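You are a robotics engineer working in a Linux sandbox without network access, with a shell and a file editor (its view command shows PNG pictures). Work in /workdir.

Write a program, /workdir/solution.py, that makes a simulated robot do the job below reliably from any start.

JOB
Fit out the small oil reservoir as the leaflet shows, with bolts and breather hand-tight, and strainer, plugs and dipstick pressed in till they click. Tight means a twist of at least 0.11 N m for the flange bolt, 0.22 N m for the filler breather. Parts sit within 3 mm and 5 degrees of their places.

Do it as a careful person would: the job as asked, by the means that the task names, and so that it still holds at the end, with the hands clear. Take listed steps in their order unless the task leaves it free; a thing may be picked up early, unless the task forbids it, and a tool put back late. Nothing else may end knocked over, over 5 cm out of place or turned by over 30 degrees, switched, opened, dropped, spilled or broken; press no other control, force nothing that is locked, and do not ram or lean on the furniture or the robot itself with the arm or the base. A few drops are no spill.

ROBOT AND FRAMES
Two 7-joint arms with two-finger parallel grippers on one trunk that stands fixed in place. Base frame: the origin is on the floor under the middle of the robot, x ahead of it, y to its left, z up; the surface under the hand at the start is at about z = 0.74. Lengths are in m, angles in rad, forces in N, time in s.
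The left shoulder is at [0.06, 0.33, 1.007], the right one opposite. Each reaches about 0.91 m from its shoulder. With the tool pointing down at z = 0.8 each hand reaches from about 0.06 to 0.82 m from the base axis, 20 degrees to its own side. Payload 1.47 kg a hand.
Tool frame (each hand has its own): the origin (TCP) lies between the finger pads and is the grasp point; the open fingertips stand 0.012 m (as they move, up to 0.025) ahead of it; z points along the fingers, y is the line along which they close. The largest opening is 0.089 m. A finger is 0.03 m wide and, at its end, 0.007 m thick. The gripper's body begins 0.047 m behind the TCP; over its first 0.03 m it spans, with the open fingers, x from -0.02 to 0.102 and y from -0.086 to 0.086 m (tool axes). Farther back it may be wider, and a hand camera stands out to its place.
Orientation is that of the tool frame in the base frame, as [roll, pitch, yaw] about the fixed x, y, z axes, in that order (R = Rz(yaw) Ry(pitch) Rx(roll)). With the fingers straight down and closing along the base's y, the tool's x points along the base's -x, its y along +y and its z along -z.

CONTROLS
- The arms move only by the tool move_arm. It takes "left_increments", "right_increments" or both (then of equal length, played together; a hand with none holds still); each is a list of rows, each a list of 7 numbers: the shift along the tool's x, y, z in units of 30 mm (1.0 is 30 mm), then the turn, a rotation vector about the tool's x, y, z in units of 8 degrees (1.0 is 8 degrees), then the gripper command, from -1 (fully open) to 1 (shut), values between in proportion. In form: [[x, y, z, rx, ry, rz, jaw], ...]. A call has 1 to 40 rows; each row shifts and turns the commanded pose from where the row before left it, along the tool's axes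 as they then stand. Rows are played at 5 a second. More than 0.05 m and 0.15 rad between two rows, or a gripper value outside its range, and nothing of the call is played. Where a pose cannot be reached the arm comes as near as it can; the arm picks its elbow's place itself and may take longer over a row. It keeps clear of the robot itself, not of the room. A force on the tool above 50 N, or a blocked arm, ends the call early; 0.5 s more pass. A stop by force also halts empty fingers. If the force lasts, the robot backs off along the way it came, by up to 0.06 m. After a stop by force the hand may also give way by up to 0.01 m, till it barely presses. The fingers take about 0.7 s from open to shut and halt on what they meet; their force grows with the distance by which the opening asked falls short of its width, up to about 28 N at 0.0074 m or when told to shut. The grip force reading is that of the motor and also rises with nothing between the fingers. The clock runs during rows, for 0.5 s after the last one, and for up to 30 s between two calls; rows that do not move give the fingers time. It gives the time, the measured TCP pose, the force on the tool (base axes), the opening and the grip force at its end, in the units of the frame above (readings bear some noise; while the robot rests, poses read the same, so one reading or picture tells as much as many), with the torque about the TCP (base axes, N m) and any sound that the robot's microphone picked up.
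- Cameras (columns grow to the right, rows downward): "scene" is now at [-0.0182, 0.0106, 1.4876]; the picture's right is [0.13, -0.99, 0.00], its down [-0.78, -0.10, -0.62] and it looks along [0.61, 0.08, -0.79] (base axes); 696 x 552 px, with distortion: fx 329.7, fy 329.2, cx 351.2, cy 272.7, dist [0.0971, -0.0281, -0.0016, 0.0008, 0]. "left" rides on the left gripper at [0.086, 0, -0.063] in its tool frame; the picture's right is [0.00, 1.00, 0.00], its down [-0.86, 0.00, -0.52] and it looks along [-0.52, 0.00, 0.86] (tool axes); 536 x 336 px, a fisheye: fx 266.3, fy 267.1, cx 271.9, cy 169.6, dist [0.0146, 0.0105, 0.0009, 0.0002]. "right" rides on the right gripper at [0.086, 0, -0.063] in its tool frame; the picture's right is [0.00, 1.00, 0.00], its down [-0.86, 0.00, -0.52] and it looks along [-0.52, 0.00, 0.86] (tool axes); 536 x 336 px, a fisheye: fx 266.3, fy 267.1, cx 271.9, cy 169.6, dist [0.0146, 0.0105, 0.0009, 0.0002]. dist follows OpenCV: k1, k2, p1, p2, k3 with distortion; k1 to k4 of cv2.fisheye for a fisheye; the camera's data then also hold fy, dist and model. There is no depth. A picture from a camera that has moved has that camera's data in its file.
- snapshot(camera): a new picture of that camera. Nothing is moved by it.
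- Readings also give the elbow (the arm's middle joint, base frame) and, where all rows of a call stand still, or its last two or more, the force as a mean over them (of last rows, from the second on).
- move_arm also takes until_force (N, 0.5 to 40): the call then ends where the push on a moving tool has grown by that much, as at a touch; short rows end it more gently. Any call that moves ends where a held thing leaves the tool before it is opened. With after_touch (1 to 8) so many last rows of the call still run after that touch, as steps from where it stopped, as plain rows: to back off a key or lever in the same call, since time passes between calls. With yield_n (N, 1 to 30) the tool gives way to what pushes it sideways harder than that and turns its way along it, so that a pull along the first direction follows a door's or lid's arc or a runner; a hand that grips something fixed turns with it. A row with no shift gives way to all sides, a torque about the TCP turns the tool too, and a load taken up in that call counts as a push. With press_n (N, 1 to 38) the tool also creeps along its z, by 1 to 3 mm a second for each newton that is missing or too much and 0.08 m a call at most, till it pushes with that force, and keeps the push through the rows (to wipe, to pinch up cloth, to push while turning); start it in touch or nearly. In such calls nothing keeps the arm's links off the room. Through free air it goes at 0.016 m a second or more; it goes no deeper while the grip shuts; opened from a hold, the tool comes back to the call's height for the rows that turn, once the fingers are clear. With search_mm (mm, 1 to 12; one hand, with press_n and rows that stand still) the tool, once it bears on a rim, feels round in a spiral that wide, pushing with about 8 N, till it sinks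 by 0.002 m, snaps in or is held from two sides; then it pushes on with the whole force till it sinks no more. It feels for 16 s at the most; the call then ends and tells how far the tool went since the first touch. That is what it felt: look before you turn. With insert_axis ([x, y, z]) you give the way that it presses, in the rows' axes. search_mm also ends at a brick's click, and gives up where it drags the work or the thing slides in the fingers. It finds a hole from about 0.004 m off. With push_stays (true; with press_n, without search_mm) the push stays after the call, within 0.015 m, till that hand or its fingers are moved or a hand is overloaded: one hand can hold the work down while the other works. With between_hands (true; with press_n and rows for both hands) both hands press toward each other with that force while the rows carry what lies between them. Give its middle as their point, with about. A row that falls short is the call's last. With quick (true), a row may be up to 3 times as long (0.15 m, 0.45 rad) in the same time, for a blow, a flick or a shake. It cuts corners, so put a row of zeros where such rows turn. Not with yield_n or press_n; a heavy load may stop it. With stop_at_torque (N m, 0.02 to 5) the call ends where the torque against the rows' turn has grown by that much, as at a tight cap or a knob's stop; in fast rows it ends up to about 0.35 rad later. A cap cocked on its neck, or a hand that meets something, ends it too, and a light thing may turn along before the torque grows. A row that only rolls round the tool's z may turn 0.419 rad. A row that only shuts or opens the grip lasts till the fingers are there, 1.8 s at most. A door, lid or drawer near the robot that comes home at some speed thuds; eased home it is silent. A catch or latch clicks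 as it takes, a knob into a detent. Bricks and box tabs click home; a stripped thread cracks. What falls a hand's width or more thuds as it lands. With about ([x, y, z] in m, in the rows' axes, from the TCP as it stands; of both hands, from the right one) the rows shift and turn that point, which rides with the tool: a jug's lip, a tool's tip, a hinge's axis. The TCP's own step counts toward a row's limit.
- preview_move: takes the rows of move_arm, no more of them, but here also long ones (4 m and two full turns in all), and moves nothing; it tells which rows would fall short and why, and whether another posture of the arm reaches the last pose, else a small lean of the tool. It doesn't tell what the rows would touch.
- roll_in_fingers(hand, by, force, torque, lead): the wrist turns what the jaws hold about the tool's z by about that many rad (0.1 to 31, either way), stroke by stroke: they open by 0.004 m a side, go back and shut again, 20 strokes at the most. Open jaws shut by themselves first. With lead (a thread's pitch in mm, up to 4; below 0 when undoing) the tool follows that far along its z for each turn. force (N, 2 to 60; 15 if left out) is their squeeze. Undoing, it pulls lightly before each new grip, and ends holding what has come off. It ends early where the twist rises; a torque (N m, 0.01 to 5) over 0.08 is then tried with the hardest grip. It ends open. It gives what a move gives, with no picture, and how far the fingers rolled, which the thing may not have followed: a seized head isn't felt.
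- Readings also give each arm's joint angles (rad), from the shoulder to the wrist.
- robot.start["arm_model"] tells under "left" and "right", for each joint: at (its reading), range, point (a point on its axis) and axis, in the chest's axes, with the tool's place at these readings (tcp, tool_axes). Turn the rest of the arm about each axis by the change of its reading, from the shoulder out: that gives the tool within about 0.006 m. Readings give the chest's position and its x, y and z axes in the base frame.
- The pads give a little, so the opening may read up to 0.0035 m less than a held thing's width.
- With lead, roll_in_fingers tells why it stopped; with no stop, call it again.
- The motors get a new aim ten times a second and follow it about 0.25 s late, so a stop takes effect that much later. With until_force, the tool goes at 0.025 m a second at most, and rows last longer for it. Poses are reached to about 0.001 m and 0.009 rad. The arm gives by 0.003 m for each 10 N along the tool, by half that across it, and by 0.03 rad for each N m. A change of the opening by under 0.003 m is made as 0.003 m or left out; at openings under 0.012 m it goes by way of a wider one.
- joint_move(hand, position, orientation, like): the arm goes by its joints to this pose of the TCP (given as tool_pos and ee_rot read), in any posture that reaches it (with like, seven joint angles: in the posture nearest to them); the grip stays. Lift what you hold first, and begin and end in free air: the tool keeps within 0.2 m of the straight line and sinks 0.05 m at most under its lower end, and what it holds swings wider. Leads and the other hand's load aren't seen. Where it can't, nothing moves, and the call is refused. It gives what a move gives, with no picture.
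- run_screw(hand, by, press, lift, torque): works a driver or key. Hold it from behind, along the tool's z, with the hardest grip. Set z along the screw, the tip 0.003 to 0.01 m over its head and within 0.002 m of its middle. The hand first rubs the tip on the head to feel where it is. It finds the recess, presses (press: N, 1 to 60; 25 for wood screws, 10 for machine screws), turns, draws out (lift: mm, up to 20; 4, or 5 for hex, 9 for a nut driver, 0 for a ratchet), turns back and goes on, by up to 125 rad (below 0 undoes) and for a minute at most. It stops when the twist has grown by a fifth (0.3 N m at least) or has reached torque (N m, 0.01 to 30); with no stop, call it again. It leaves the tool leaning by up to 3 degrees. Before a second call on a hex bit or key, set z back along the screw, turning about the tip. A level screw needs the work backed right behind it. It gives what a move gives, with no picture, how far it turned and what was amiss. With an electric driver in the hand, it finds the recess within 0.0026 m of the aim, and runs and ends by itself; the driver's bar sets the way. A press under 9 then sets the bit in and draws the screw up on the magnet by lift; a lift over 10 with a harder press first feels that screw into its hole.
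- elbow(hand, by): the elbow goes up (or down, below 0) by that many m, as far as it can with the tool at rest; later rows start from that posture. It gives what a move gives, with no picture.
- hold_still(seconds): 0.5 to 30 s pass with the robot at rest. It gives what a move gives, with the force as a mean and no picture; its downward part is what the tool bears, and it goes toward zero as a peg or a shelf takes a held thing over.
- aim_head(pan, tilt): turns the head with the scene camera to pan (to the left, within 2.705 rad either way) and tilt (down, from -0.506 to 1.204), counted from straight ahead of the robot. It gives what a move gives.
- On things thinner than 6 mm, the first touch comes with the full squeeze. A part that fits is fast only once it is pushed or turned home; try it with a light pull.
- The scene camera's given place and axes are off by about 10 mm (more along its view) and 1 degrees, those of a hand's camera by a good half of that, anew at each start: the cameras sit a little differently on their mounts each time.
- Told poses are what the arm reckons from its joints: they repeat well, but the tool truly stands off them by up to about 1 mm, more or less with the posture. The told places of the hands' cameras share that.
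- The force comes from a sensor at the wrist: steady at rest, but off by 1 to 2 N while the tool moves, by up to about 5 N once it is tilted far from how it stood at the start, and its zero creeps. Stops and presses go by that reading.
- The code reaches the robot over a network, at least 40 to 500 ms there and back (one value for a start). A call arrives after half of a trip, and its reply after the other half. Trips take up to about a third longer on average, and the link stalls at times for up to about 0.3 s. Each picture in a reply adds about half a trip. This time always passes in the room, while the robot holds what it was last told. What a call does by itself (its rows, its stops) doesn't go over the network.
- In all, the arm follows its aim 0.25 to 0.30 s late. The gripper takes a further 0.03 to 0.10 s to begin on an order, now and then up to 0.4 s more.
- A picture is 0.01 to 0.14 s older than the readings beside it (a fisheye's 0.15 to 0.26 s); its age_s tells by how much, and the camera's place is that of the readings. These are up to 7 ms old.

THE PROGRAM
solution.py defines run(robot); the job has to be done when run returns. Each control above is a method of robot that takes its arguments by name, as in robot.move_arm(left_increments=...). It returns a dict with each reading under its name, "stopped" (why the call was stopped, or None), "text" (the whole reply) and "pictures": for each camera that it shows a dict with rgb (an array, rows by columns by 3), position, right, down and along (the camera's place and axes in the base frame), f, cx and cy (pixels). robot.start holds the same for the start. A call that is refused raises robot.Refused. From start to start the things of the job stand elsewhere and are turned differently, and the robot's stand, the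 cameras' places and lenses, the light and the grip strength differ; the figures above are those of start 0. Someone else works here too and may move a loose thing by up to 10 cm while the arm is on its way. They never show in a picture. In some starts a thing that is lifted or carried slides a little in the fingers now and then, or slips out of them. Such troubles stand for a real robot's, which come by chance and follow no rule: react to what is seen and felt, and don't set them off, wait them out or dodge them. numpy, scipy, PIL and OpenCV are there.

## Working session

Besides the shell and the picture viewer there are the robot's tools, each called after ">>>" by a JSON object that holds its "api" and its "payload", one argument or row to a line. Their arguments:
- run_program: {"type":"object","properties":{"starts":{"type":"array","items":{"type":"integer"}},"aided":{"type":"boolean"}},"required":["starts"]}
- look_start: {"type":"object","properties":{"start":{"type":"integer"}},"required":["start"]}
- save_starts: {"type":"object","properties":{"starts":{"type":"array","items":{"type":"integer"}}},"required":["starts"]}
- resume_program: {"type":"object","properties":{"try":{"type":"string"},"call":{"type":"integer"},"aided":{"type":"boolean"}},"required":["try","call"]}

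Start 0 reads:
clock: 0.0
left_tool_pos: [0.4561, 0.4393, 1.1076]
left_ee_rot: [3.14, 0.0, -3.14]
left_wrist_force: [0.0, 0.0, 0.0]
left_torque: [0.0, 0.0, 0.0]
left_finger_gap: 0.0887
left_finger_force: 0.1
left_joint angles: [-1.326, -0.375, 0.852, 1.862, 0.278, 1.532, 2.621]
left_elbow: [0.0801, 0.2479, 1.292]
right_tool_pos: [0.4627, 0.0073, 1.0782]
right_ee_rot: [-3.141, 0.0, -3.141]
right_wrist_force: [0.0, 0.0, 0.0]
right_torque: [0.0, 0.0, 0.0]
right_finger_gap: 0.0887
right_finger_force: 0.1
right_joint angles: [0.538, 0.168, 0.18, 1.52, -0.03, 1.457, -2.423]
right_elbow: [0.1409, -0.271, 1.287]
chest position: [-0.0, 0.0, 1.0072]
chest axes: [[1.0, 0.0, 0.0], [0.0, 1.0, 0.0], [0.0, 0.0, 1.0]]
head pan, tilt: [0.126, 0.908]
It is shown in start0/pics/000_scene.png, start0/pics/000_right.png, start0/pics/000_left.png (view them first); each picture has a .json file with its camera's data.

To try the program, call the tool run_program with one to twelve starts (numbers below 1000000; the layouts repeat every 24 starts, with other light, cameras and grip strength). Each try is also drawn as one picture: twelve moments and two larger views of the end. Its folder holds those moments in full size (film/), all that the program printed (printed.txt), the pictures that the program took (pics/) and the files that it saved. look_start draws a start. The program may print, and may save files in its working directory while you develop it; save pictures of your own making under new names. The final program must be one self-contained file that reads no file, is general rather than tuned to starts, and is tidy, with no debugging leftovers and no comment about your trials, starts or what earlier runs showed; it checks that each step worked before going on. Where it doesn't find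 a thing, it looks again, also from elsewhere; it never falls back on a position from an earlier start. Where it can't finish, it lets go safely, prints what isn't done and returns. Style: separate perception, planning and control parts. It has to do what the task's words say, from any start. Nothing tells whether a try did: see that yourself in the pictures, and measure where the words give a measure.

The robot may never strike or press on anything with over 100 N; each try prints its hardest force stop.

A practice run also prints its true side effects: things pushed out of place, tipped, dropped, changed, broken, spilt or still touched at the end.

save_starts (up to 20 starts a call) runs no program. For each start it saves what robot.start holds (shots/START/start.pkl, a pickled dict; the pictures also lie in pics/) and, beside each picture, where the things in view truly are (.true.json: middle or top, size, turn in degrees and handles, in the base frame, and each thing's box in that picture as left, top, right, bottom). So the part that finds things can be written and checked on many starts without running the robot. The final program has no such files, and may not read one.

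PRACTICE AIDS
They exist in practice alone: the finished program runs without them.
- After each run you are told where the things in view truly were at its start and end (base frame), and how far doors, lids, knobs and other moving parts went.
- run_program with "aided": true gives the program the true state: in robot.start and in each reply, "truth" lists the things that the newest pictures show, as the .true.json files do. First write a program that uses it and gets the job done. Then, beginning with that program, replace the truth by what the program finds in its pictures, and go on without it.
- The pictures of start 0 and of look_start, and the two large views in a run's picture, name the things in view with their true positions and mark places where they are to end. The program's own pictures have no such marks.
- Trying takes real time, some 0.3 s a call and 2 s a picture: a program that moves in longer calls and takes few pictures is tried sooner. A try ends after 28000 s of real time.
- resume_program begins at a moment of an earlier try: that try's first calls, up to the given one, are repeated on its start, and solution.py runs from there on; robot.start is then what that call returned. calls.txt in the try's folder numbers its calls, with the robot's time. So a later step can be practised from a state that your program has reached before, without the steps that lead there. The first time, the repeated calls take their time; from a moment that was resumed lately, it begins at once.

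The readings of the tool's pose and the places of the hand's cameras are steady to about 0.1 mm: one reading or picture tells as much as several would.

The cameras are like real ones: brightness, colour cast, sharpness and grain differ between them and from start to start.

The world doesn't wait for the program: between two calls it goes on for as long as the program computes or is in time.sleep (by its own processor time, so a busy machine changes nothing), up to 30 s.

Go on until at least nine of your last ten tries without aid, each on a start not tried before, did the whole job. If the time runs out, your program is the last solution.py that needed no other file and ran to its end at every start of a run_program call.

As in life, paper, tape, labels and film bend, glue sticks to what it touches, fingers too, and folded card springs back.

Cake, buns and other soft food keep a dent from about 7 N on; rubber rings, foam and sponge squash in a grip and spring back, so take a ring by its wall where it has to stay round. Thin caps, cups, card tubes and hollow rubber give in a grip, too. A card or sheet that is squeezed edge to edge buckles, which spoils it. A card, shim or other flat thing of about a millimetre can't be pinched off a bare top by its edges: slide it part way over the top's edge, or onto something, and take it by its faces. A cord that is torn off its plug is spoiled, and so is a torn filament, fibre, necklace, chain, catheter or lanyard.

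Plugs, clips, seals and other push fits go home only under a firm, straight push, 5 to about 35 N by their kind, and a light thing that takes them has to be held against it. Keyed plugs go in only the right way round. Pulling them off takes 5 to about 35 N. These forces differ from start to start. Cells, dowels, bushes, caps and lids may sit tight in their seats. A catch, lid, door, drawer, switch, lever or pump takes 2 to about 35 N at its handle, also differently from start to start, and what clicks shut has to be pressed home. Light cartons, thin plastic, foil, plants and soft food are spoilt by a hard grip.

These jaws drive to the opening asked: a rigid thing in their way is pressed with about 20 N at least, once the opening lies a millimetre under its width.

```bash
cd /workdir; ls -laR . | head -50; cat start0/pics/*.json; nproc; python3 -c "import cv2, scipy, numpy; print(cv2.__version__, scipy.__version__, numpy.__version__)"
```

```text
.:
total 16
drwxr-xr-x  4 agent agent 4096 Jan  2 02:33 .
drwxr-xr-x 22 root  root  4096 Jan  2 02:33 ..
drwxr-xr-x  2 agent agent 4096 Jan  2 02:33 pics
drwxr-xr-x  3 agent agent 4096 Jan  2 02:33 start0

./pics:
total 8
drwxr-xr-x 2 agent agent 4096 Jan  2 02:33 .
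drwxr-xr-x 4 agent agent 4096 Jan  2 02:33 ..

./start0:
total 12
drwxr-xr-x 3 agent agent 4096 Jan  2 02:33 .
drwxr-xr-x 4 agent agent 4096 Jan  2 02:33 ..
drwxr-xr-x 2 agent agent 4096 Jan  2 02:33 pics

./start0/pics:
total 1104
drwxr-xr-x 2 agent agent   4096 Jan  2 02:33 .
drwxr-xr-x 3 agent agent   4096 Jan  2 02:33 ..
-rw-r--r-- 1 agent agent    268 Jan  1  1970 000_left.json
-rw-r--r-- 1 agent agent 275530 Jan  1  1970 000_left.png
-rw-r--r-- 1 agent agent    270 Jan  1  1970 000_right.json
-rw-r--r-- 1 agent agent 309890 Jan  1  1970 000_right.png
-rw-r--r-- 1 agent agent    277 Jan  1  1970 000_scene.json
-rw-r--r-- 1 agent agent 516509 Jan  1  1970 000_scene.png
{"position": [0.3708, 0.4389, 1.1712], "right": [-0.0011, 1.0, 0.0009], "down": [0.8554, 0.0005, 0.518], "along": [0.518, 0.0014, -0.8554], "f": 266.3, "cx": 271.9, "cy": 169.6, "fy": 267.1, "dist": [0.0146, 0.0105, 0.0009, 0.0002], "model": "fisheye", "age_s": 0.222}{"position": [0.3761, 0.0079, 1.1416], "right": [0.0003, 1.0, -0.0011], "down": [0.8561, 0.0004, 0.5168], "along": [0.5168, -0.0012, -0.8561], "f": 266.3, "cx": 271.9, "cy": 169.6, "fy": 267.1, "dist": [0.0146, 0.0105, 0.0009, 0.0002], "model": "fisheye", "age_s": 0.22}{"position": [-0.0182, 0.0106, 1.4876], "right": [0.1252, -0.9921, 0.0], "down": [-0.7815, -0.0987, -0.616], "along": [0.6112, 0.0772, -0.7877], "f": 329.7, "cx": 351.2, "cy": 272.7, "fy": 329.2, "dist": [0.0971, -0.0281, -0.0016, 0.0008, 0], "model": "radial", "age_s": 0.085}2
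4.12.0 1.16.1 2.3.5
```

View /workdir/start0/pics/000_scene.png

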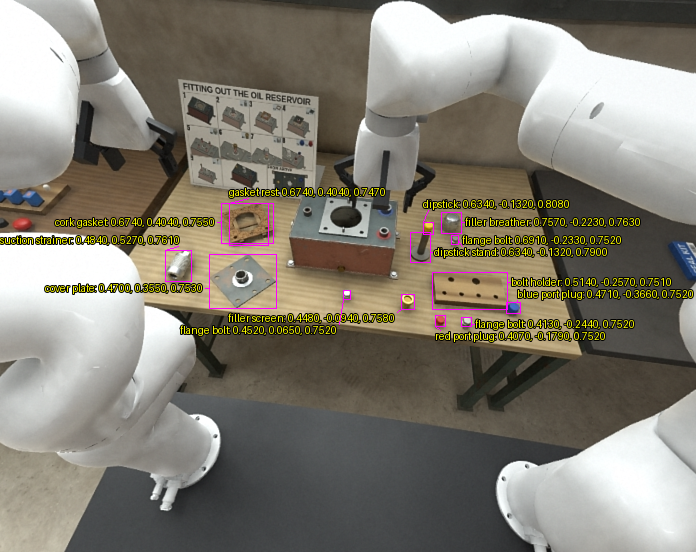

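View /workdir/start0/pics/000_right.png

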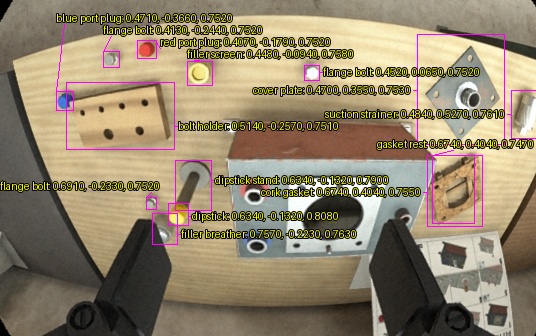

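View /workdir/start0/pics/000_left.png

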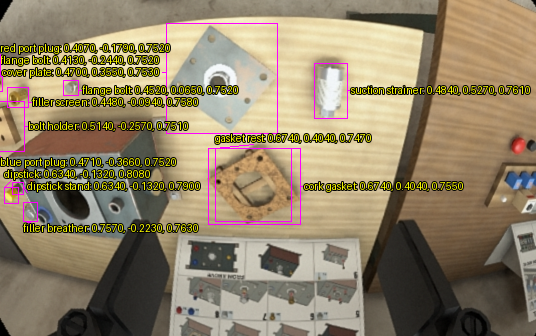

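>>> {"api": "save_starts", "payload": {
  "starts": [0,1,2,3,4,5,6,7,8,9,10,11,12,13,14,15,16,17,18,19]
}}

```text
shots/0: start.pkl, pics/000_scene.true.json, pics/000_right.true.json, pics/000_left.true.json
shots/1: start.pkl, pics/000_scene.true.json, pics/000_right.true.json, pics/000_left.true.json
shots/2: start.pkl, pics/000_scene.true.json, pics/000_right.true.json, pics/000_left.true.json
shots/3: start.pkl, pics/000_scene.true.json, pics/000_right.true.json, pics/000_left.true.json
shots/4: start.pkl, pics/000_scene.true.json, pics/000_right.true.json, pics/000_left.true.json
shots/5: start.pkl, pics/000_scene.true.json, pics/000_right.true.json, pics/000_left.true.json
shots/6: start.pkl, pics/000_scene.true.json, pics/000_right.true.json, pics/000_left.true.json
shots/7: start.pkl, pics/000_scene.true.json, pics/000_right.true.json, pics/000_left.true.json
shots/8: start.pkl, pics/000_scene.true.json, pics/000_right.true.json, pics/000_left.true.json
shots/9: start.pkl, pics/000_scene.true.json, pics/000_right.true.json, pics/000_left.true.json
shots/10: start.pkl, pics/000_scene.true.json, pics/000_right.true.json, pics/000_left.true.json
shots/11: start.pkl, pics/000_scene.true.json, pics/000_right.true.json, pics/000_left.true.json
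shots/12: start.pkl, pics/000_scene.true.json, pics/000_right.true.json, pics/000_left.true.json
shots/13: start.pkl, pics/000_scene.true.json, pics/000_right.true.json, pics/000_left.true.json
shots/14: start.pkl, pics/000_scene.true.json, pics/000_right.true.json, pics/000_left.true.json
shots/15: start.pkl, pics/000_scene.true.json, pics/000_right.true.json, pics/000_left.true.json
shots/16: start.pkl, pics/000_scene.true.json, pics/000_right.true.json, pics/000_left.true.json
shots/17: start.pkl, pics/000_scene.true.json, pics/000_right.true.json, pics/000_left.true.json
shots/18: start.pkl, pics/000_scene.true.json, pics/000_right.true.json, pics/000_left.true.json
shots/19: start.pkl, pics/000_scene.true.json, pics/000_right.true.json, pics/000_left.true.json
```

>>> {"api": "save_starts", "payload": {
  "starts": [20,21,22,23]
}}

```text
shots/20: start.pkl, pics/000_scene.true.json, pics/000_right.true.json, pics/000_left.true.json
shots/21: start.pkl, pics/000_scene.true.json, pics/000_right.true.json, pics/000_left.true.json
shots/22: start.pkl, pics/000_scene.true.json, pics/000_right.true.json, pics/000_left.true.json
shots/23: start.pkl, pics/000_scene.true.json, pics/000_right.true.json, pics/000_left.true.json
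```

```bash
cd /workdir; ls -R shots/0; python3 -c "
import json,pickle
for c in ['scene']:
    d=json.load(open(f'shots/0/pics/000_{c}.true.json'))
    print(type(d))
    for t in (d if isinstance(d,list) else d.items()): print(t)
s=pickle.load(open('shots/0/start.pkl','rb'))
for k,v in s.items():
    if k!='pictures': print(k, v)
print({k:(list(v.keys())) for k,v in s['pictures'].items()})
"; python3 -c "import torch" ; pip list 2>/dev/null | head -80; free -g
```

```text
shots/0:
pics
start.pkl

shots/0/pics:
000_left.json
000_left.png
000_left.true.json
000_right.json
000_right.png
000_right.true.json
000_scene.json
000_scene.png
000_scene.true.json
<class 'dict'>
('time_s', 0.0)
('things', [{'name': 'cork gasket', 'centre': [0.674, 0.404, 0.755], 'size': [0.124, 0.132, 0.003], 'yaw': -58.0, 'tilt': 0, 'foot_top_z': [0.754, 0.757], 'box': [221, 203, 273, 243]}, {'name': 'cover plate', 'centre': [0.47, 0.355, 0.753], 'size': [0.124, 0.132, 0.026], 'yaw': 141.0, 'tilt': 0, 'foot_top_z': [0.74, 0.766], 'box': [209, 254, 276, 308]}, {'name': 'filler screen', 'centre': [0.448, -0.094, 0.758], 'size': [0.031, 0.031, 0.036], 'yaw': -160.0, 'tilt': 0, 'foot_top_z': [0.74, 0.776], 'box': [401, 294, 414, 309]}, {'name': 'suction strainer', 'centre': [0.484, 0.527, 0.761], 'size': [0.042, 0.042, 0.08], 'yaw': -1.0, 'tilt': 90, 'foot_top_z': [0.74, 0.782], 'box': [165, 250, 191, 281]}, {'name': 'flange bolt', 'centre': [0.413, -0.244, 0.752], 'size': [0.021, 0.021, 0.024], 'yaw': -174.0, 'tilt': 0, 'foot_top_z': [0.74, 0.763], 'box': [461, 317, 471, 326]}, {'name': 'flange bolt', 'centre': [0.691, -0.233, 0.752], 'size': [0.021, 0.021, 0.024], 'yaw': 130.0, 'tilt': 0, 'foot_top_z': [0.74, 0.763], 'box': [451, 235, 458, 244]}, {'name': 'flange bolt', 'centre': [0.452, 0.065, 0.752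], 'size': [0.021, 0.021, 0.024], 'yaw': 52.0, 'tilt': 0, 'foot_top_z': [0.74, 0.763], 'box': [343, 290, 350, 299]}, {'name': 'filler breather', 'centre': [0.757, -0.223, 0.763], 'size': [0.053, 0.048, 0.046], 'yaw': -28.0, 'tilt': 0, 'foot_top_z': [0.74, 0.786], 'box': [441, 212, 461, 233]}, {'name': 'red port plug', 'centre': [0.407, -0.179, 0.752], 'size': [0.023, 0.023, 0.024], 'yaw': 13.0, 'tilt': 0, 'foot_top_z': [0.74, 0.764], 'box': [435, 315, 445, 326]}, {'name': 'blue port plug', 'centre': [0.471, -0.366, 0.752], 'size': [0.028, 0.028, 0.024], 'yaw': 43.0, 'tilt': 0, 'foot_top_z': [0.74, 0.764], 'box': [506, 302, 520, 313]}, {'name': 'dipstick', 'centre': [0.634, -0.132, 0.808], 'size': [0.024, 0.024, 0.112], 'yaw': -61.0, 'tilt': 0, 'foot_top_z': [0.752, 0.864], 'box': [423, 222, 433, 234]}, {'name': 'dipstick stand', 'centre': [0.634, -0.132, 0.79], 'size': [0.058, 0.058, 0.1], 'yaw': -61.0, 'tilt': 0, 'foot_top_z': [0.74, 0.84], 'box': [410, 232, 430, 262]}, {'name': 'gasket rest', 'centre': [0.674, 0.404, 0.747], 'size': [0.08, 0.144, 0.014], 'yaw': -58.0, 'tilt': 0, 'foot_top_z': [0.74, 0.754], 'box': [229, 203, 268, 245]}, {'name': 'bolt holder', 'centre': [0.514, -0.257, 0.751], 'size': [0.18, 0.092, 0.022], 'yaw': -87.0, 'tilt': 0, 'foot_top_z': [0.74, 0.762], 'box': [432, 272, 507, 309]}])
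stopped None
text clock: 0.0
left_tool_pos: [0.4561, 0.4393, 1.1076]
left_ee_rot: [3.14, 0.0, -3.14]
left_wrist_force: [0.0, 0.0, 0.0]
left_torque: [0.0, 0.0, 0.0]
left_finger_gap: 0.0887
left_finger_force: 0.1
left_joint angles: [-1.326, -0.375, 0.852, 1.862, 0.278, 1.532, 2.621]
left_elbow: [0.0801, 0.2479, 1.292]
right_tool_pos: [0.4627, 0.0073, 1.0782]
right_ee_rot: [-3.141, 0.0, -3.141]
right_wrist_force: [0.0, 0.0, 0.0]
right_torque: [0.0, 0.0, 0.0]
right_finger_gap: 0.0887
right_finger_force: 0.1
right_joint angles: [0.538, 0.168, 0.18, 1.52, -0.03, 1.457, -2.423]
right_elbow: [0.1409, -0.271, 1.287]
chest position: [-0.0, 0.0, 1.0072]
chest axes: [[1.0, 0.0, 0.0], [0.0, 1.0, 0.0], [0.0, 0.0, 1.0]]
head pan, tilt: [0.126, 0.908]
clock 0.0
left_tool_pos [0.4561, 0.4393, 1.1076]
left_ee_rot [3.14, 0.0, -3.14]
left_wrist_force [0.0, 0.0, 0.0]
left_torque [0.0, 0.0, 0.0]
left_finger_gap 0.0887
left_finger_force 0.1
left_joint angles [-1.326, -0.375, 0.852, 1.862, 0.278, 1.532, 2.621]
left_elbow [0.0801, 0.2479, 1.292]
right_tool_pos [0.4627, 0.0073, 1.0782]
right_ee_rot [-3.141, 0.0, -3.141]
right_wrist_force [0.0, 0.0, 0.0]
right_torque [0.0, 0.0, 0.0]
right_finger_gap 0.0887
right_finger_force 0.1
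right_joint angles [0.538, 0.168, 0.18, 1.52, -0.03, 1.457, -2.423]
right_elbow [0.1409, -0.271, 1.287]
chest position [-0.0, 0.0, 1.0072]
chest axes [[1.0, 0.0, 0.0], [0.0, 1.0, 0.0], [0.0, 0.0, 1.0]]
head pan, tilt [0.126, 0.908]
arm_model {'left': {'at': [-1.3268, -0.37455, 0.85137, 1.86192, 0.27821, 1.53327, 2.62131], 'range': [[-3.05433, 3.05433], [-2.02458, 2.05949], [-3.05433, 3.05433], [-0.05236, 3.15905], [-3.05433, 3.05433], [-1.65806, 3.10669], [-3.05433, 3.05433]], 'point': [[0.06, 0.33, 0.0], [0.06, 0.33, 0.0], [0.0341, 0.226, 0.2727], [0.0802, 0.2477, 0.2853], [0.3899, 0.4011, 0.3474], [0.3899, 0.4011, 0.3474], [0.4559, 0.4391, 0.2505]], 'axis': [[0.0, 0.0, -1.0], [-0.9704, 0.2415, 0.0], [0.0884, 0.355, -0.9307], [-0.4704, 0.8384, 0.2752], [-0.8664, -0.498, 0.0362], [-0.4983, 0.867, 0.0008], [-0.0007, -0.0013, 1.0]], 'slides': [False, False, False, False, False, False, False], 'tcp': [0.456, 0.4393, 0.1007], 'tool_axes': [[-1.0, -0.0014, -0.0007], [-0.0014, 1.0, 0.0013], [0.0007, 0.0013, -1.0]]}, 'right': {'at': [0.53756, 0.16808, 0.17959, 1.52001, -0.03019, 1.45683, -2.42339], 'range': [[-3.05433, 3.05433], [-2.02458, 2.05949], [-3.05433, 3.05433], [-0.05236, 3.15905], [-3.05433, 3.05433], [-1.65806, 3.10669], [-3.05433, 3.05433]], 'point': [[0.06, -0.33, 0.0], [0.06, -0.33, 0.0], [0.1021, -0.3049, 0.2889], [0.141, -0.2708, 0.2802], [0.4054, -0.0428, 0.3181], [0.4054, -0.0428, 0.3181], [0.4626, 0.0072, 0.221]], 'axis': [[0.0, 0.0, 1.0], [-0.5121, 0.8589, 0.0], [0.1436, 0.0856, 0.9859], [-0.6551, 0.7549, 0.0299], [0.7481, 0.6537, -0.1143], [-0.658, 0.753, -0.0001], [-0.0004, -0.0004, -1.0]], 'slides': [False, False, False, False, False, False, False], 'tcp': [0.4626, 0.0071, 0.0712], 'tool_axes': [[-1.0, 0.0001, 0.0004], [0.0001, 1.0, -0.0004], [-0.0004, -0.0004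, -1.0]]}}
{'scene': ['position', 'right', 'down', 'along', 'f', 'cx', 'cy', 'fy', 'dist', 'model', 'age_s', 'rgb'], 'right': ['position', 'right', 'down', 'along', 'f', 'cx', 'cy', 'fy', 'dist', 'model', 'age_s', 'rgb'], 'left': ['position', 'right', 'down', 'along', 'f', 'cx', 'cy', 'fy', 'dist', 'model', 'age_s', 'rgb']}
               total        used        free      shared  buff/cache   available
Mem:               3           0           3           0           0           3
Swap:              0           0           0Traceback (most recent call last):
  File "<string>", line 1, in <module>
    import torch
ModuleNotFoundError: No module named 'torch'
```

```bash
cd /workdir; mkdir -p tmp; python3 -c "
from PIL import Image
for k in range(4):
    W=Image.new('RGB',(696*3,400*2))
    for i in range(6):
        im=Image.open(f'shots/{k*6+i}/pics/000_scene.png').crop((0,20,696,420))
        W.paste(im,((i%3)*696,(i//3)*400))
    W.save(f'tmp/ov{k}.png')
im=Image.open('shots/0/pics/000_scene.png').crop((160,60,340,210)).resize((1260,1050),Image.LANCZOS).save('tmp/leaf0.png')
"
```

```text
(no output)
```

View /workdir/tmp/ov0.png

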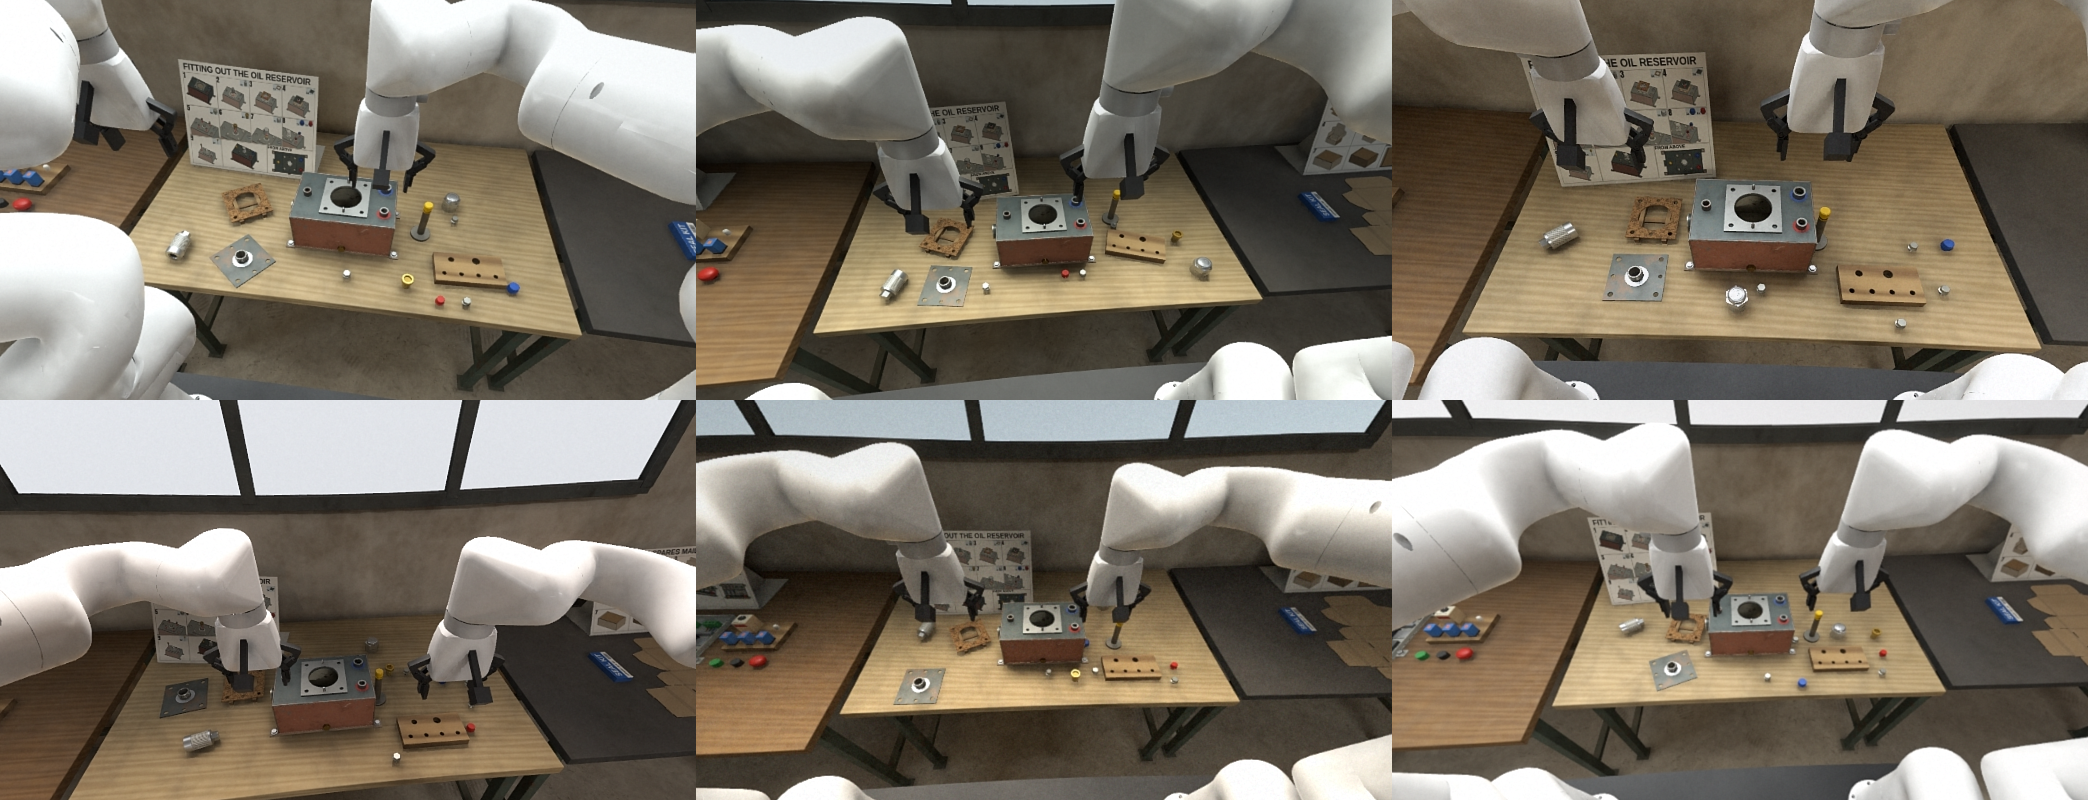

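View /workdir/tmp/leaf0.png

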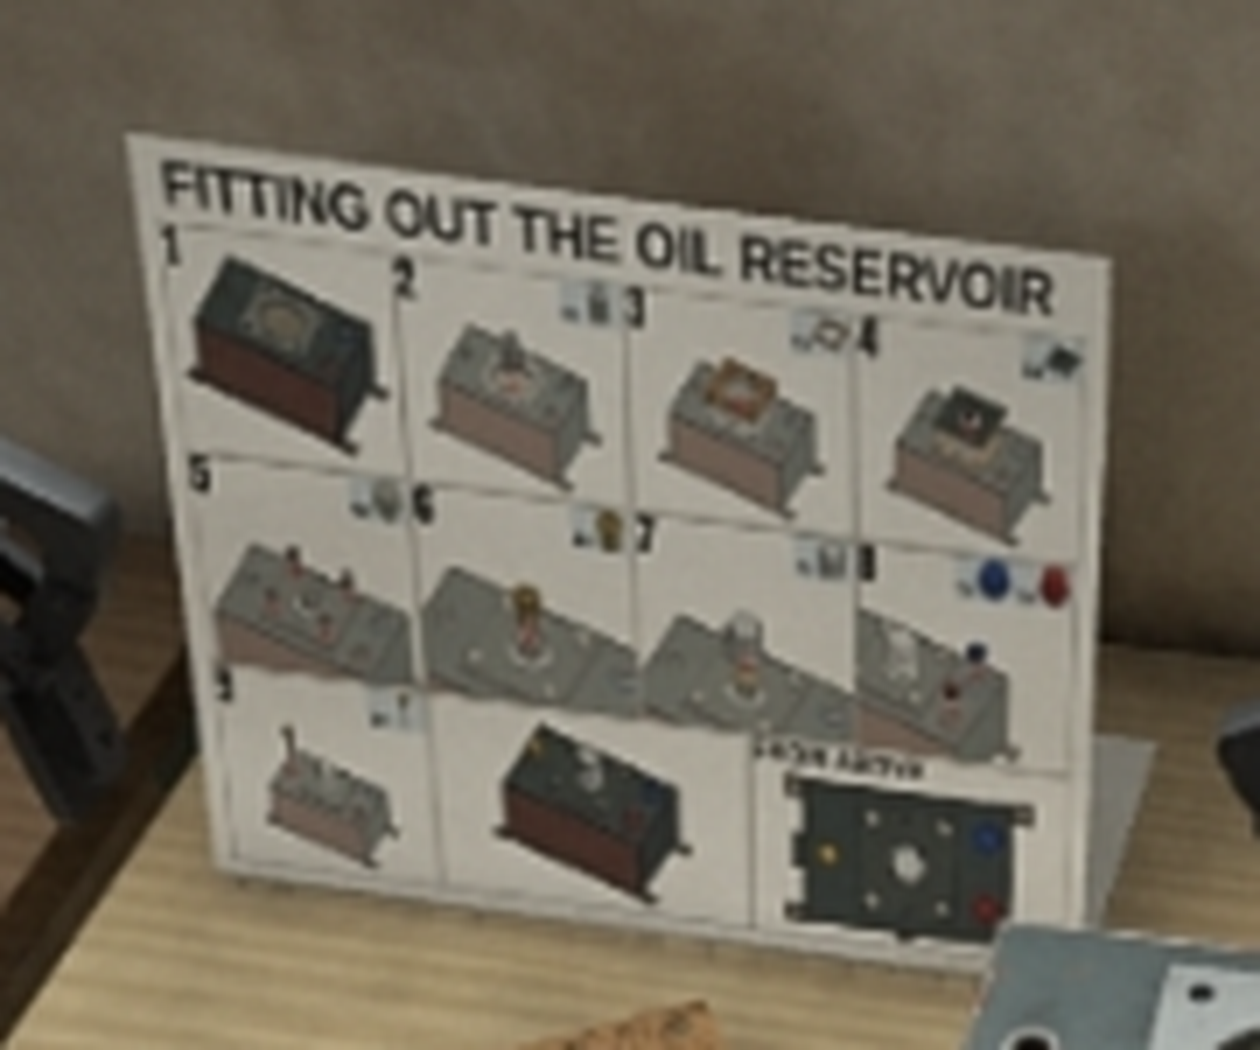

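```bash
cd /workdir; python3 -c "
import json,pickle,collections
import numpy as np
A=collections.defaultdict(list)
for s in range(24):
    seen={}
    for c in ['scene','right','left']:
        d=json.load(open(f'shots/{s}/pics/000_{c}.true.json'))
        for t in d['things']:
            seen[(t['name'],tuple(t['centre']))]=t
    for k,t in seen.items():
        A[t['name']].append((s,t))
    st=pickle.load(open(f'shots/{s}/start.pkl','rb'))
    print(s,st['left_tool_pos'],st['right_tool_pos'],st['left_ee_rot'],st['right_ee_rot'],st['head pan, tilt'],st['chest position'],st['pictures']['scene']['position'],st['pictures']['scene']['f'], st['pictures']['left']['f'],st['pictures']['right']['f'],st['pictures']['left']['rgb'].shape)
for n,l in A.items():
    c=np.array([t['centre'] for s,t in l])
    print(n,len(l),c.min(0),c.max(0),set(tuple(t['size']) for s,t in l),collections.Counter(t['tilt'] for s,t in l))
    for s,t in l:
        if t['tilt'] not in (0,) and n!='suction strainer' or n in ('leaflet',) or 'reserv' in n: print('    ',s,t)
"
```

```text
0 [0.4561, 0.4393, 1.1076] [0.4627, 0.0073, 1.0782] [3.14, 0.0, -3.14] [-3.141, 0.0, -3.141] [0.126, 0.908] [-0.0, 0.0, 1.0072] [-0.0182  0.0106  1.4876] 329.7 266.3 266.3 (336, 536, 3)
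1 [0.3639, 0.1441, 1.0844] [0.3599, -0.1541, 1.1371] [3.142, 0.0, 3.142] [-3.14, 0.002, -3.14] [-0.089, 0.925] [0.0001, 0.0, 1.0069] [-0.0191 -0.0074  1.4861] 287.8 266.3 266.3 (336, 536, 3)
2 [0.4009, 0.2309, 1.0708] [0.3796, -0.0948, 1.1204] [-3.14, 0.003, -3.141] [3.14, 0.002, 3.141] [0.017, 1.0] [-0.0, 0.0, 1.0071] [-2.42e-02  1.30e-03  1.48e+00] 348.8 266.3 266.3 (336, 536, 3)
3 [0.4492, 0.111, 1.0521] [0.3884, -0.2519, 1.0506] [3.14, 0.0, 3.141] [3.141, 0.0, 3.141] [-0.11, 0.717] [0.0001, 0.0, 1.0071] [-0.0069 -0.0105  1.5047] 310.1 266.3 266.3 (336, 536, 3)
4 [0.4205, 0.1942, 1.0815] [0.4368, -0.1525, 1.0557] [3.142, 0.0, -3.14] [-3.141, 0.0, -3.142] [-0.026, 0.897] [0.0001, 0.0001, 1.007] [-0.0169 -0.0022  1.4885] 260.6 266.3 266.3 (336, 536, 3)
5 [0.3825, 0.0841, 1.1133] [0.4071, -0.2199, 1.098] [-3.141, 0.0, 3.141] [-3.141, 0.002, 3.142] [-0.045, 0.913] [-0.0001, 0.0001, 1.007] [-0.0181 -0.0039  1.4872] 270.2 266.3 266.3 (336, 536, 3)
6 [0.3867, 0.3683, 1.1073] [0.4628, -0.0013, 1.0817] [-3.14, 0.002, 3.14] [-3.141, 0.0, 3.141] [0.232, 0.92] [0.0001, -0.0002, 1.0069] [-0.0207  0.0192  1.4866] 291.9 266.3 266.3 (336, 536, 3)
7 [0.3851, 0.2561, 1.1376] [0.3816, -0.0904, 1.1099] [3.14, 0.002, 3.138] [-3.14, 0.0, 3.14] [0.113, 0.937] [-0.0, 0.0001, 1.0069] [-0.0202  0.0093  1.4851] 257.6 266.3 266.3 (336, 536, 3)
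8 [0.4118, 0.211, 1.0526] [0.3688, -0.1313, 1.1337] [-3.141, 0.0, 3.142] [3.142, 0.0, 3.141] [-0.103, 0.941] [0.0, 0.0002, 1.0071] [-0.0203 -0.0085  1.4848] 302.1 266.3 266.3 (336, 536, 3)
9 [0.3508, 0.3023, 1.1126] [0.3913, 0.0044, 1.1256] [-3.142, 0.0, 3.141] [3.138, -0.002, 3.136] [0.211, 1.124] [0.0, 0.0002, 1.007] [-0.0355  0.0143  1.471 ] 260.0 266.3 266.3 (336, 536, 3)
10 [0.4444, 0.2676, 1.047] [0.4278, -0.1763, 1.047] [-3.141, 0.0, 3.141] [3.141, 0.001, -3.141] [0.103, 0.92] [0.0001, -0.0002, 1.0069] [-0.0189  0.0086  1.4866] 289.3 266.3 266.3 (336, 536, 3)
11 [0.4141, 0.207, 1.0491] [0.3501, -0.175, 1.0987] [3.141, 0.0, 3.142] [3.141, -0.002, 3.141] [-0.002, 0.866] [0.0001, -0.0, 1.007] [-1.4800e-02 -2.0000e-04  1.4911e+00] 339.1 266.3 266.3 (336, 536, 3)
12 [0.3991, 0.2341, 1.0679] [0.3819, -0.0875, 1.089] [-3.141, 0.002, -3.142] [-3.141, 0.001, 3.14] [-0.005, 0.953] [0.0, 0.0001, 1.0071] [-2.0700e-02 -4.0000e-04  1.4838e+00] 284.0 266.3 266.3 (336, 536, 3)
13 [0.3528, 0.1696, 1.1196] [0.4237, -0.1856, 1.059] [3.141, 0.0, 3.141] [3.14, 0.002, 3.14] [-0.065, 0.901] [-0.0001, 0.0, 1.0068] [-0.0173 -0.0055  1.4881] 299.0 266.3 266.3 (336, 536, 3)
14 [0.3514, 0.173, 1.1433] [0.3514, -0.1732, 1.1141] [-3.141, 0.0, -3.141] [3.141, 0.0, -3.141] [0.024, 1.014] [0.0001, 0.0003, 1.007] [-0.0253  0.0019  1.4789] 277.7 266.3 266.3 (336, 536, 3)
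15 [0.3547, 0.1664, 1.1438] [0.3487, -0.1782, 1.1362] [3.142, 0.002, -3.141] [-3.14, 0.004, 3.142] [-0.175, 0.932] [-0.0001, 0.0, 1.0069] [-0.0204 -0.0144  1.4855] 351.3 266.3 266.3 (336, 536, 3)
16 [0.3603, 0.1532, 1.141] [0.3751, -0.5774, 1.0785] [3.141, 0.0, 3.141] [3.141, 0.0, 3.141] [0.086, 0.749] [0.0, 0.0, 1.0071] [-0.0084  0.008   1.5017] 354.6 266.3 266.3 (336, 536, 3)
17 [0.4518, 0.0989, 1.0438] [0.4042, -0.2251, 1.0573] [3.14, -0.002, 3.14] [-3.14, 0.0, -3.141] [-0.11, 0.864] [0.0001, -0.0, 1.007] [-0.0153 -0.0095  1.4914] 292.3 266.3 266.3 (336, 536, 3)
18 [0.4205, 0.1932, 1.082] [0.4293, -0.1753, 1.0757] [3.142, 0.0, -3.142] [-3.142, 0.003, 3.141] [-0.105, 0.979] [-0.0, -0.0001, 1.0068] [-0.0231 -0.0084  1.4818] 285.2 266.3 266.3 (336, 536, 3)
19 [0.3403, 0.1937, 1.1348] [0.3792, -0.0973, 1.1128] [3.141, 0.0, 3.141] [3.141, 0.0, -3.141] [-0.098, 1.011] [-0.0, -0.0, 1.0073] [-0.0253 -0.0075  1.4792] 290.5 266.3 266.3 (336, 536, 3)
20 [0.3988, 0.2348, 1.0891] [0.3675, -0.1354, 1.1518] [3.141, 0.002, -3.141] [3.142, 0.0, -3.142] [0.003, 0.969] [-0.0002, -0.0, 1.007] [-2.1800e-02  3.0000e-04  1.4825e+00] 272.0 266.3 266.3 (336, 536, 3)
21 [0.374, 0.2726, 1.1137] [0.4542, -0.0883, 1.0479] [-3.142, 0.0, -3.142] [-3.142, 0.0, -3.14] [0.072, 0.923] [-0.0, 0.0, 1.007] [-0.0188  0.0059  1.4863] 262.8 266.3 266.3 (336, 536, 3)
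22 [0.3632, 0.1475, 1.1263] [0.3442, -0.1866, 1.1415] [3.14, 0.0, 3.141] [-3.14, 0.0, 3.141] [-0.284, 1.023] [-0.0, -0.0, 1.0069] [-0.029  -0.0214  1.4784] 257.9 266.3 266.3 (336, 536, 3)
23 [0.3792, 0.0994, 1.1494] [0.3263, -0.629, 1.1184] [-3.142, 0.0, -3.14] [3.142, -0.002, 3.141] [-0.091, 0.757] [0.0, 0.0002, 1.0068] [-0.0088 -0.0085  1.5011] 344.3 266.3 266.3 (336, 536, 3)
cork gasket 24 [0.478 0.134 0.755] [0.769 0.481 0.755] {(0.124, 0.132, 0.003)} Counter({0: 24})
cover plate 24 [0.307 0.045 0.753] [0.709 0.507 0.753] {(0.124, 0.132, 0.026)} Counter({0: 24})
filler screen 23 [ 0.269 -0.512  0.758] [0.795 0.081 0.758] {(0.031, 0.031, 0.036)} Counter({0: 23})
suction strainer 24 [0.312 0.105 0.761] [0.775 0.6   0.761] {(0.042, 0.042, 0.08)} Counter({90: 24})
flange bolt 88 [ 0.257 -0.573  0.752] [0.806 0.177 0.764] {(0.021, 0.021, 0.024)} Counter({0: 85, 180: 2, 146: 1})
     1 {'name': 'flange bolt', 'centre': [0.622, -0.308, 0.755], 'size': [0.021, 0.021, 0.024], 'yaw': -112.0, 'tilt': 146, 'foot_top_z': [0.738, 0.772]}
     21 {'name': 'flange bolt', 'centre': [0.634, -0.294, 0.752], 'size': [0.021, 0.021, 0.024], 'yaw': -78.0, 'tilt': 180, 'foot_top_z': [0.74, 0.763], 'box': [55, 196, 64, 207]}
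     23 {'name': 'flange bolt', 'centre': [0.453, -0.255, 0.752], 'size': [0.021, 0.021, 0.024], 'yaw': 2.0, 'tilt': 180, 'foot_top_z': [0.74, 0.763], 'box': [100, 118, 111, 128]}
filler breather 24 [ 0.248 -0.522  0.763] [0.921 0.071 0.763] {(0.053, 0.048, 0.046)} Counter({0: 24})
red port plug 20 [ 0.266 -0.512  0.752] [0.661 0.044 0.752] {(0.023, 0.023, 0.024)} Counter({0: 19, 180: 1})
     11 {'name': 'red port plug', 'centre': [0.652, -0.354, 0.752], 'size': [0.023, 0.023, 0.024], 'yaw': -140.0, 'tilt': 180, 'foot_top_z': [0.74, 0.764], 'box': [36, 198, 47, 210]}
blue port plug 24 [ 0.288 -0.554  0.752] [ 0.783 -0.011  0.752] {(0.028, 0.028, 0.024)} Counter({0: 23, 180: 1})
     15 {'name': 'blue port plug', 'centre': [0.495, -0.554, 0.752], 'size': [0.028, 0.028, 0.024], 'yaw': -99.0, 'tilt': 180, 'foot_top_z': [0.74, 0.764], 'box': [6, 147, 16, 158]}
dipstick 24 [ 0.476 -0.376  0.808] [ 0.71  -0.004  0.808] {(0.024, 0.024, 0.112)} Counter({0: 24})
dipstick stand 18 [ 0.476 -0.291  0.79 ] [ 0.682 -0.004  0.79 ] {(0.058, 0.058, 0.1)} Counter({0: 18})
gasket rest 14 [0.478 0.177 0.747] [0.732 0.404 0.747] {(0.08, 0.144, 0.014)} Counter({0: 14})
bolt holder 19 [ 0.35  -0.355  0.751] [ 0.55  -0.105  0.751] {(0.18, 0.092, 0.022)} Counter({0: 19})
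leaflet 2 [0.756 0.274 0.873] [0.77  0.315 0.873] {(0.42, 0.193, 0.265)} Counter({0: 2})
     2 {'name': 'leaflet', 'centre': [0.756, 0.315, 0.873], 'size': [0.42, 0.193, 0.265], 'yaw': -82.0, 'tilt': 0, 'foot_top_z': [0.74, 1.005], 'box': [193, 206, 440, 374]}
     18 {'name': 'leaflet', 'centre': [0.77, 0.274, 0.873], 'size': [0.42, 0.193, 0.265], 'yaw': -84.0, 'tilt': 0, 'foot_top_z': [0.74, 1.005], 'box': [192, 198, 436, 373]}
```

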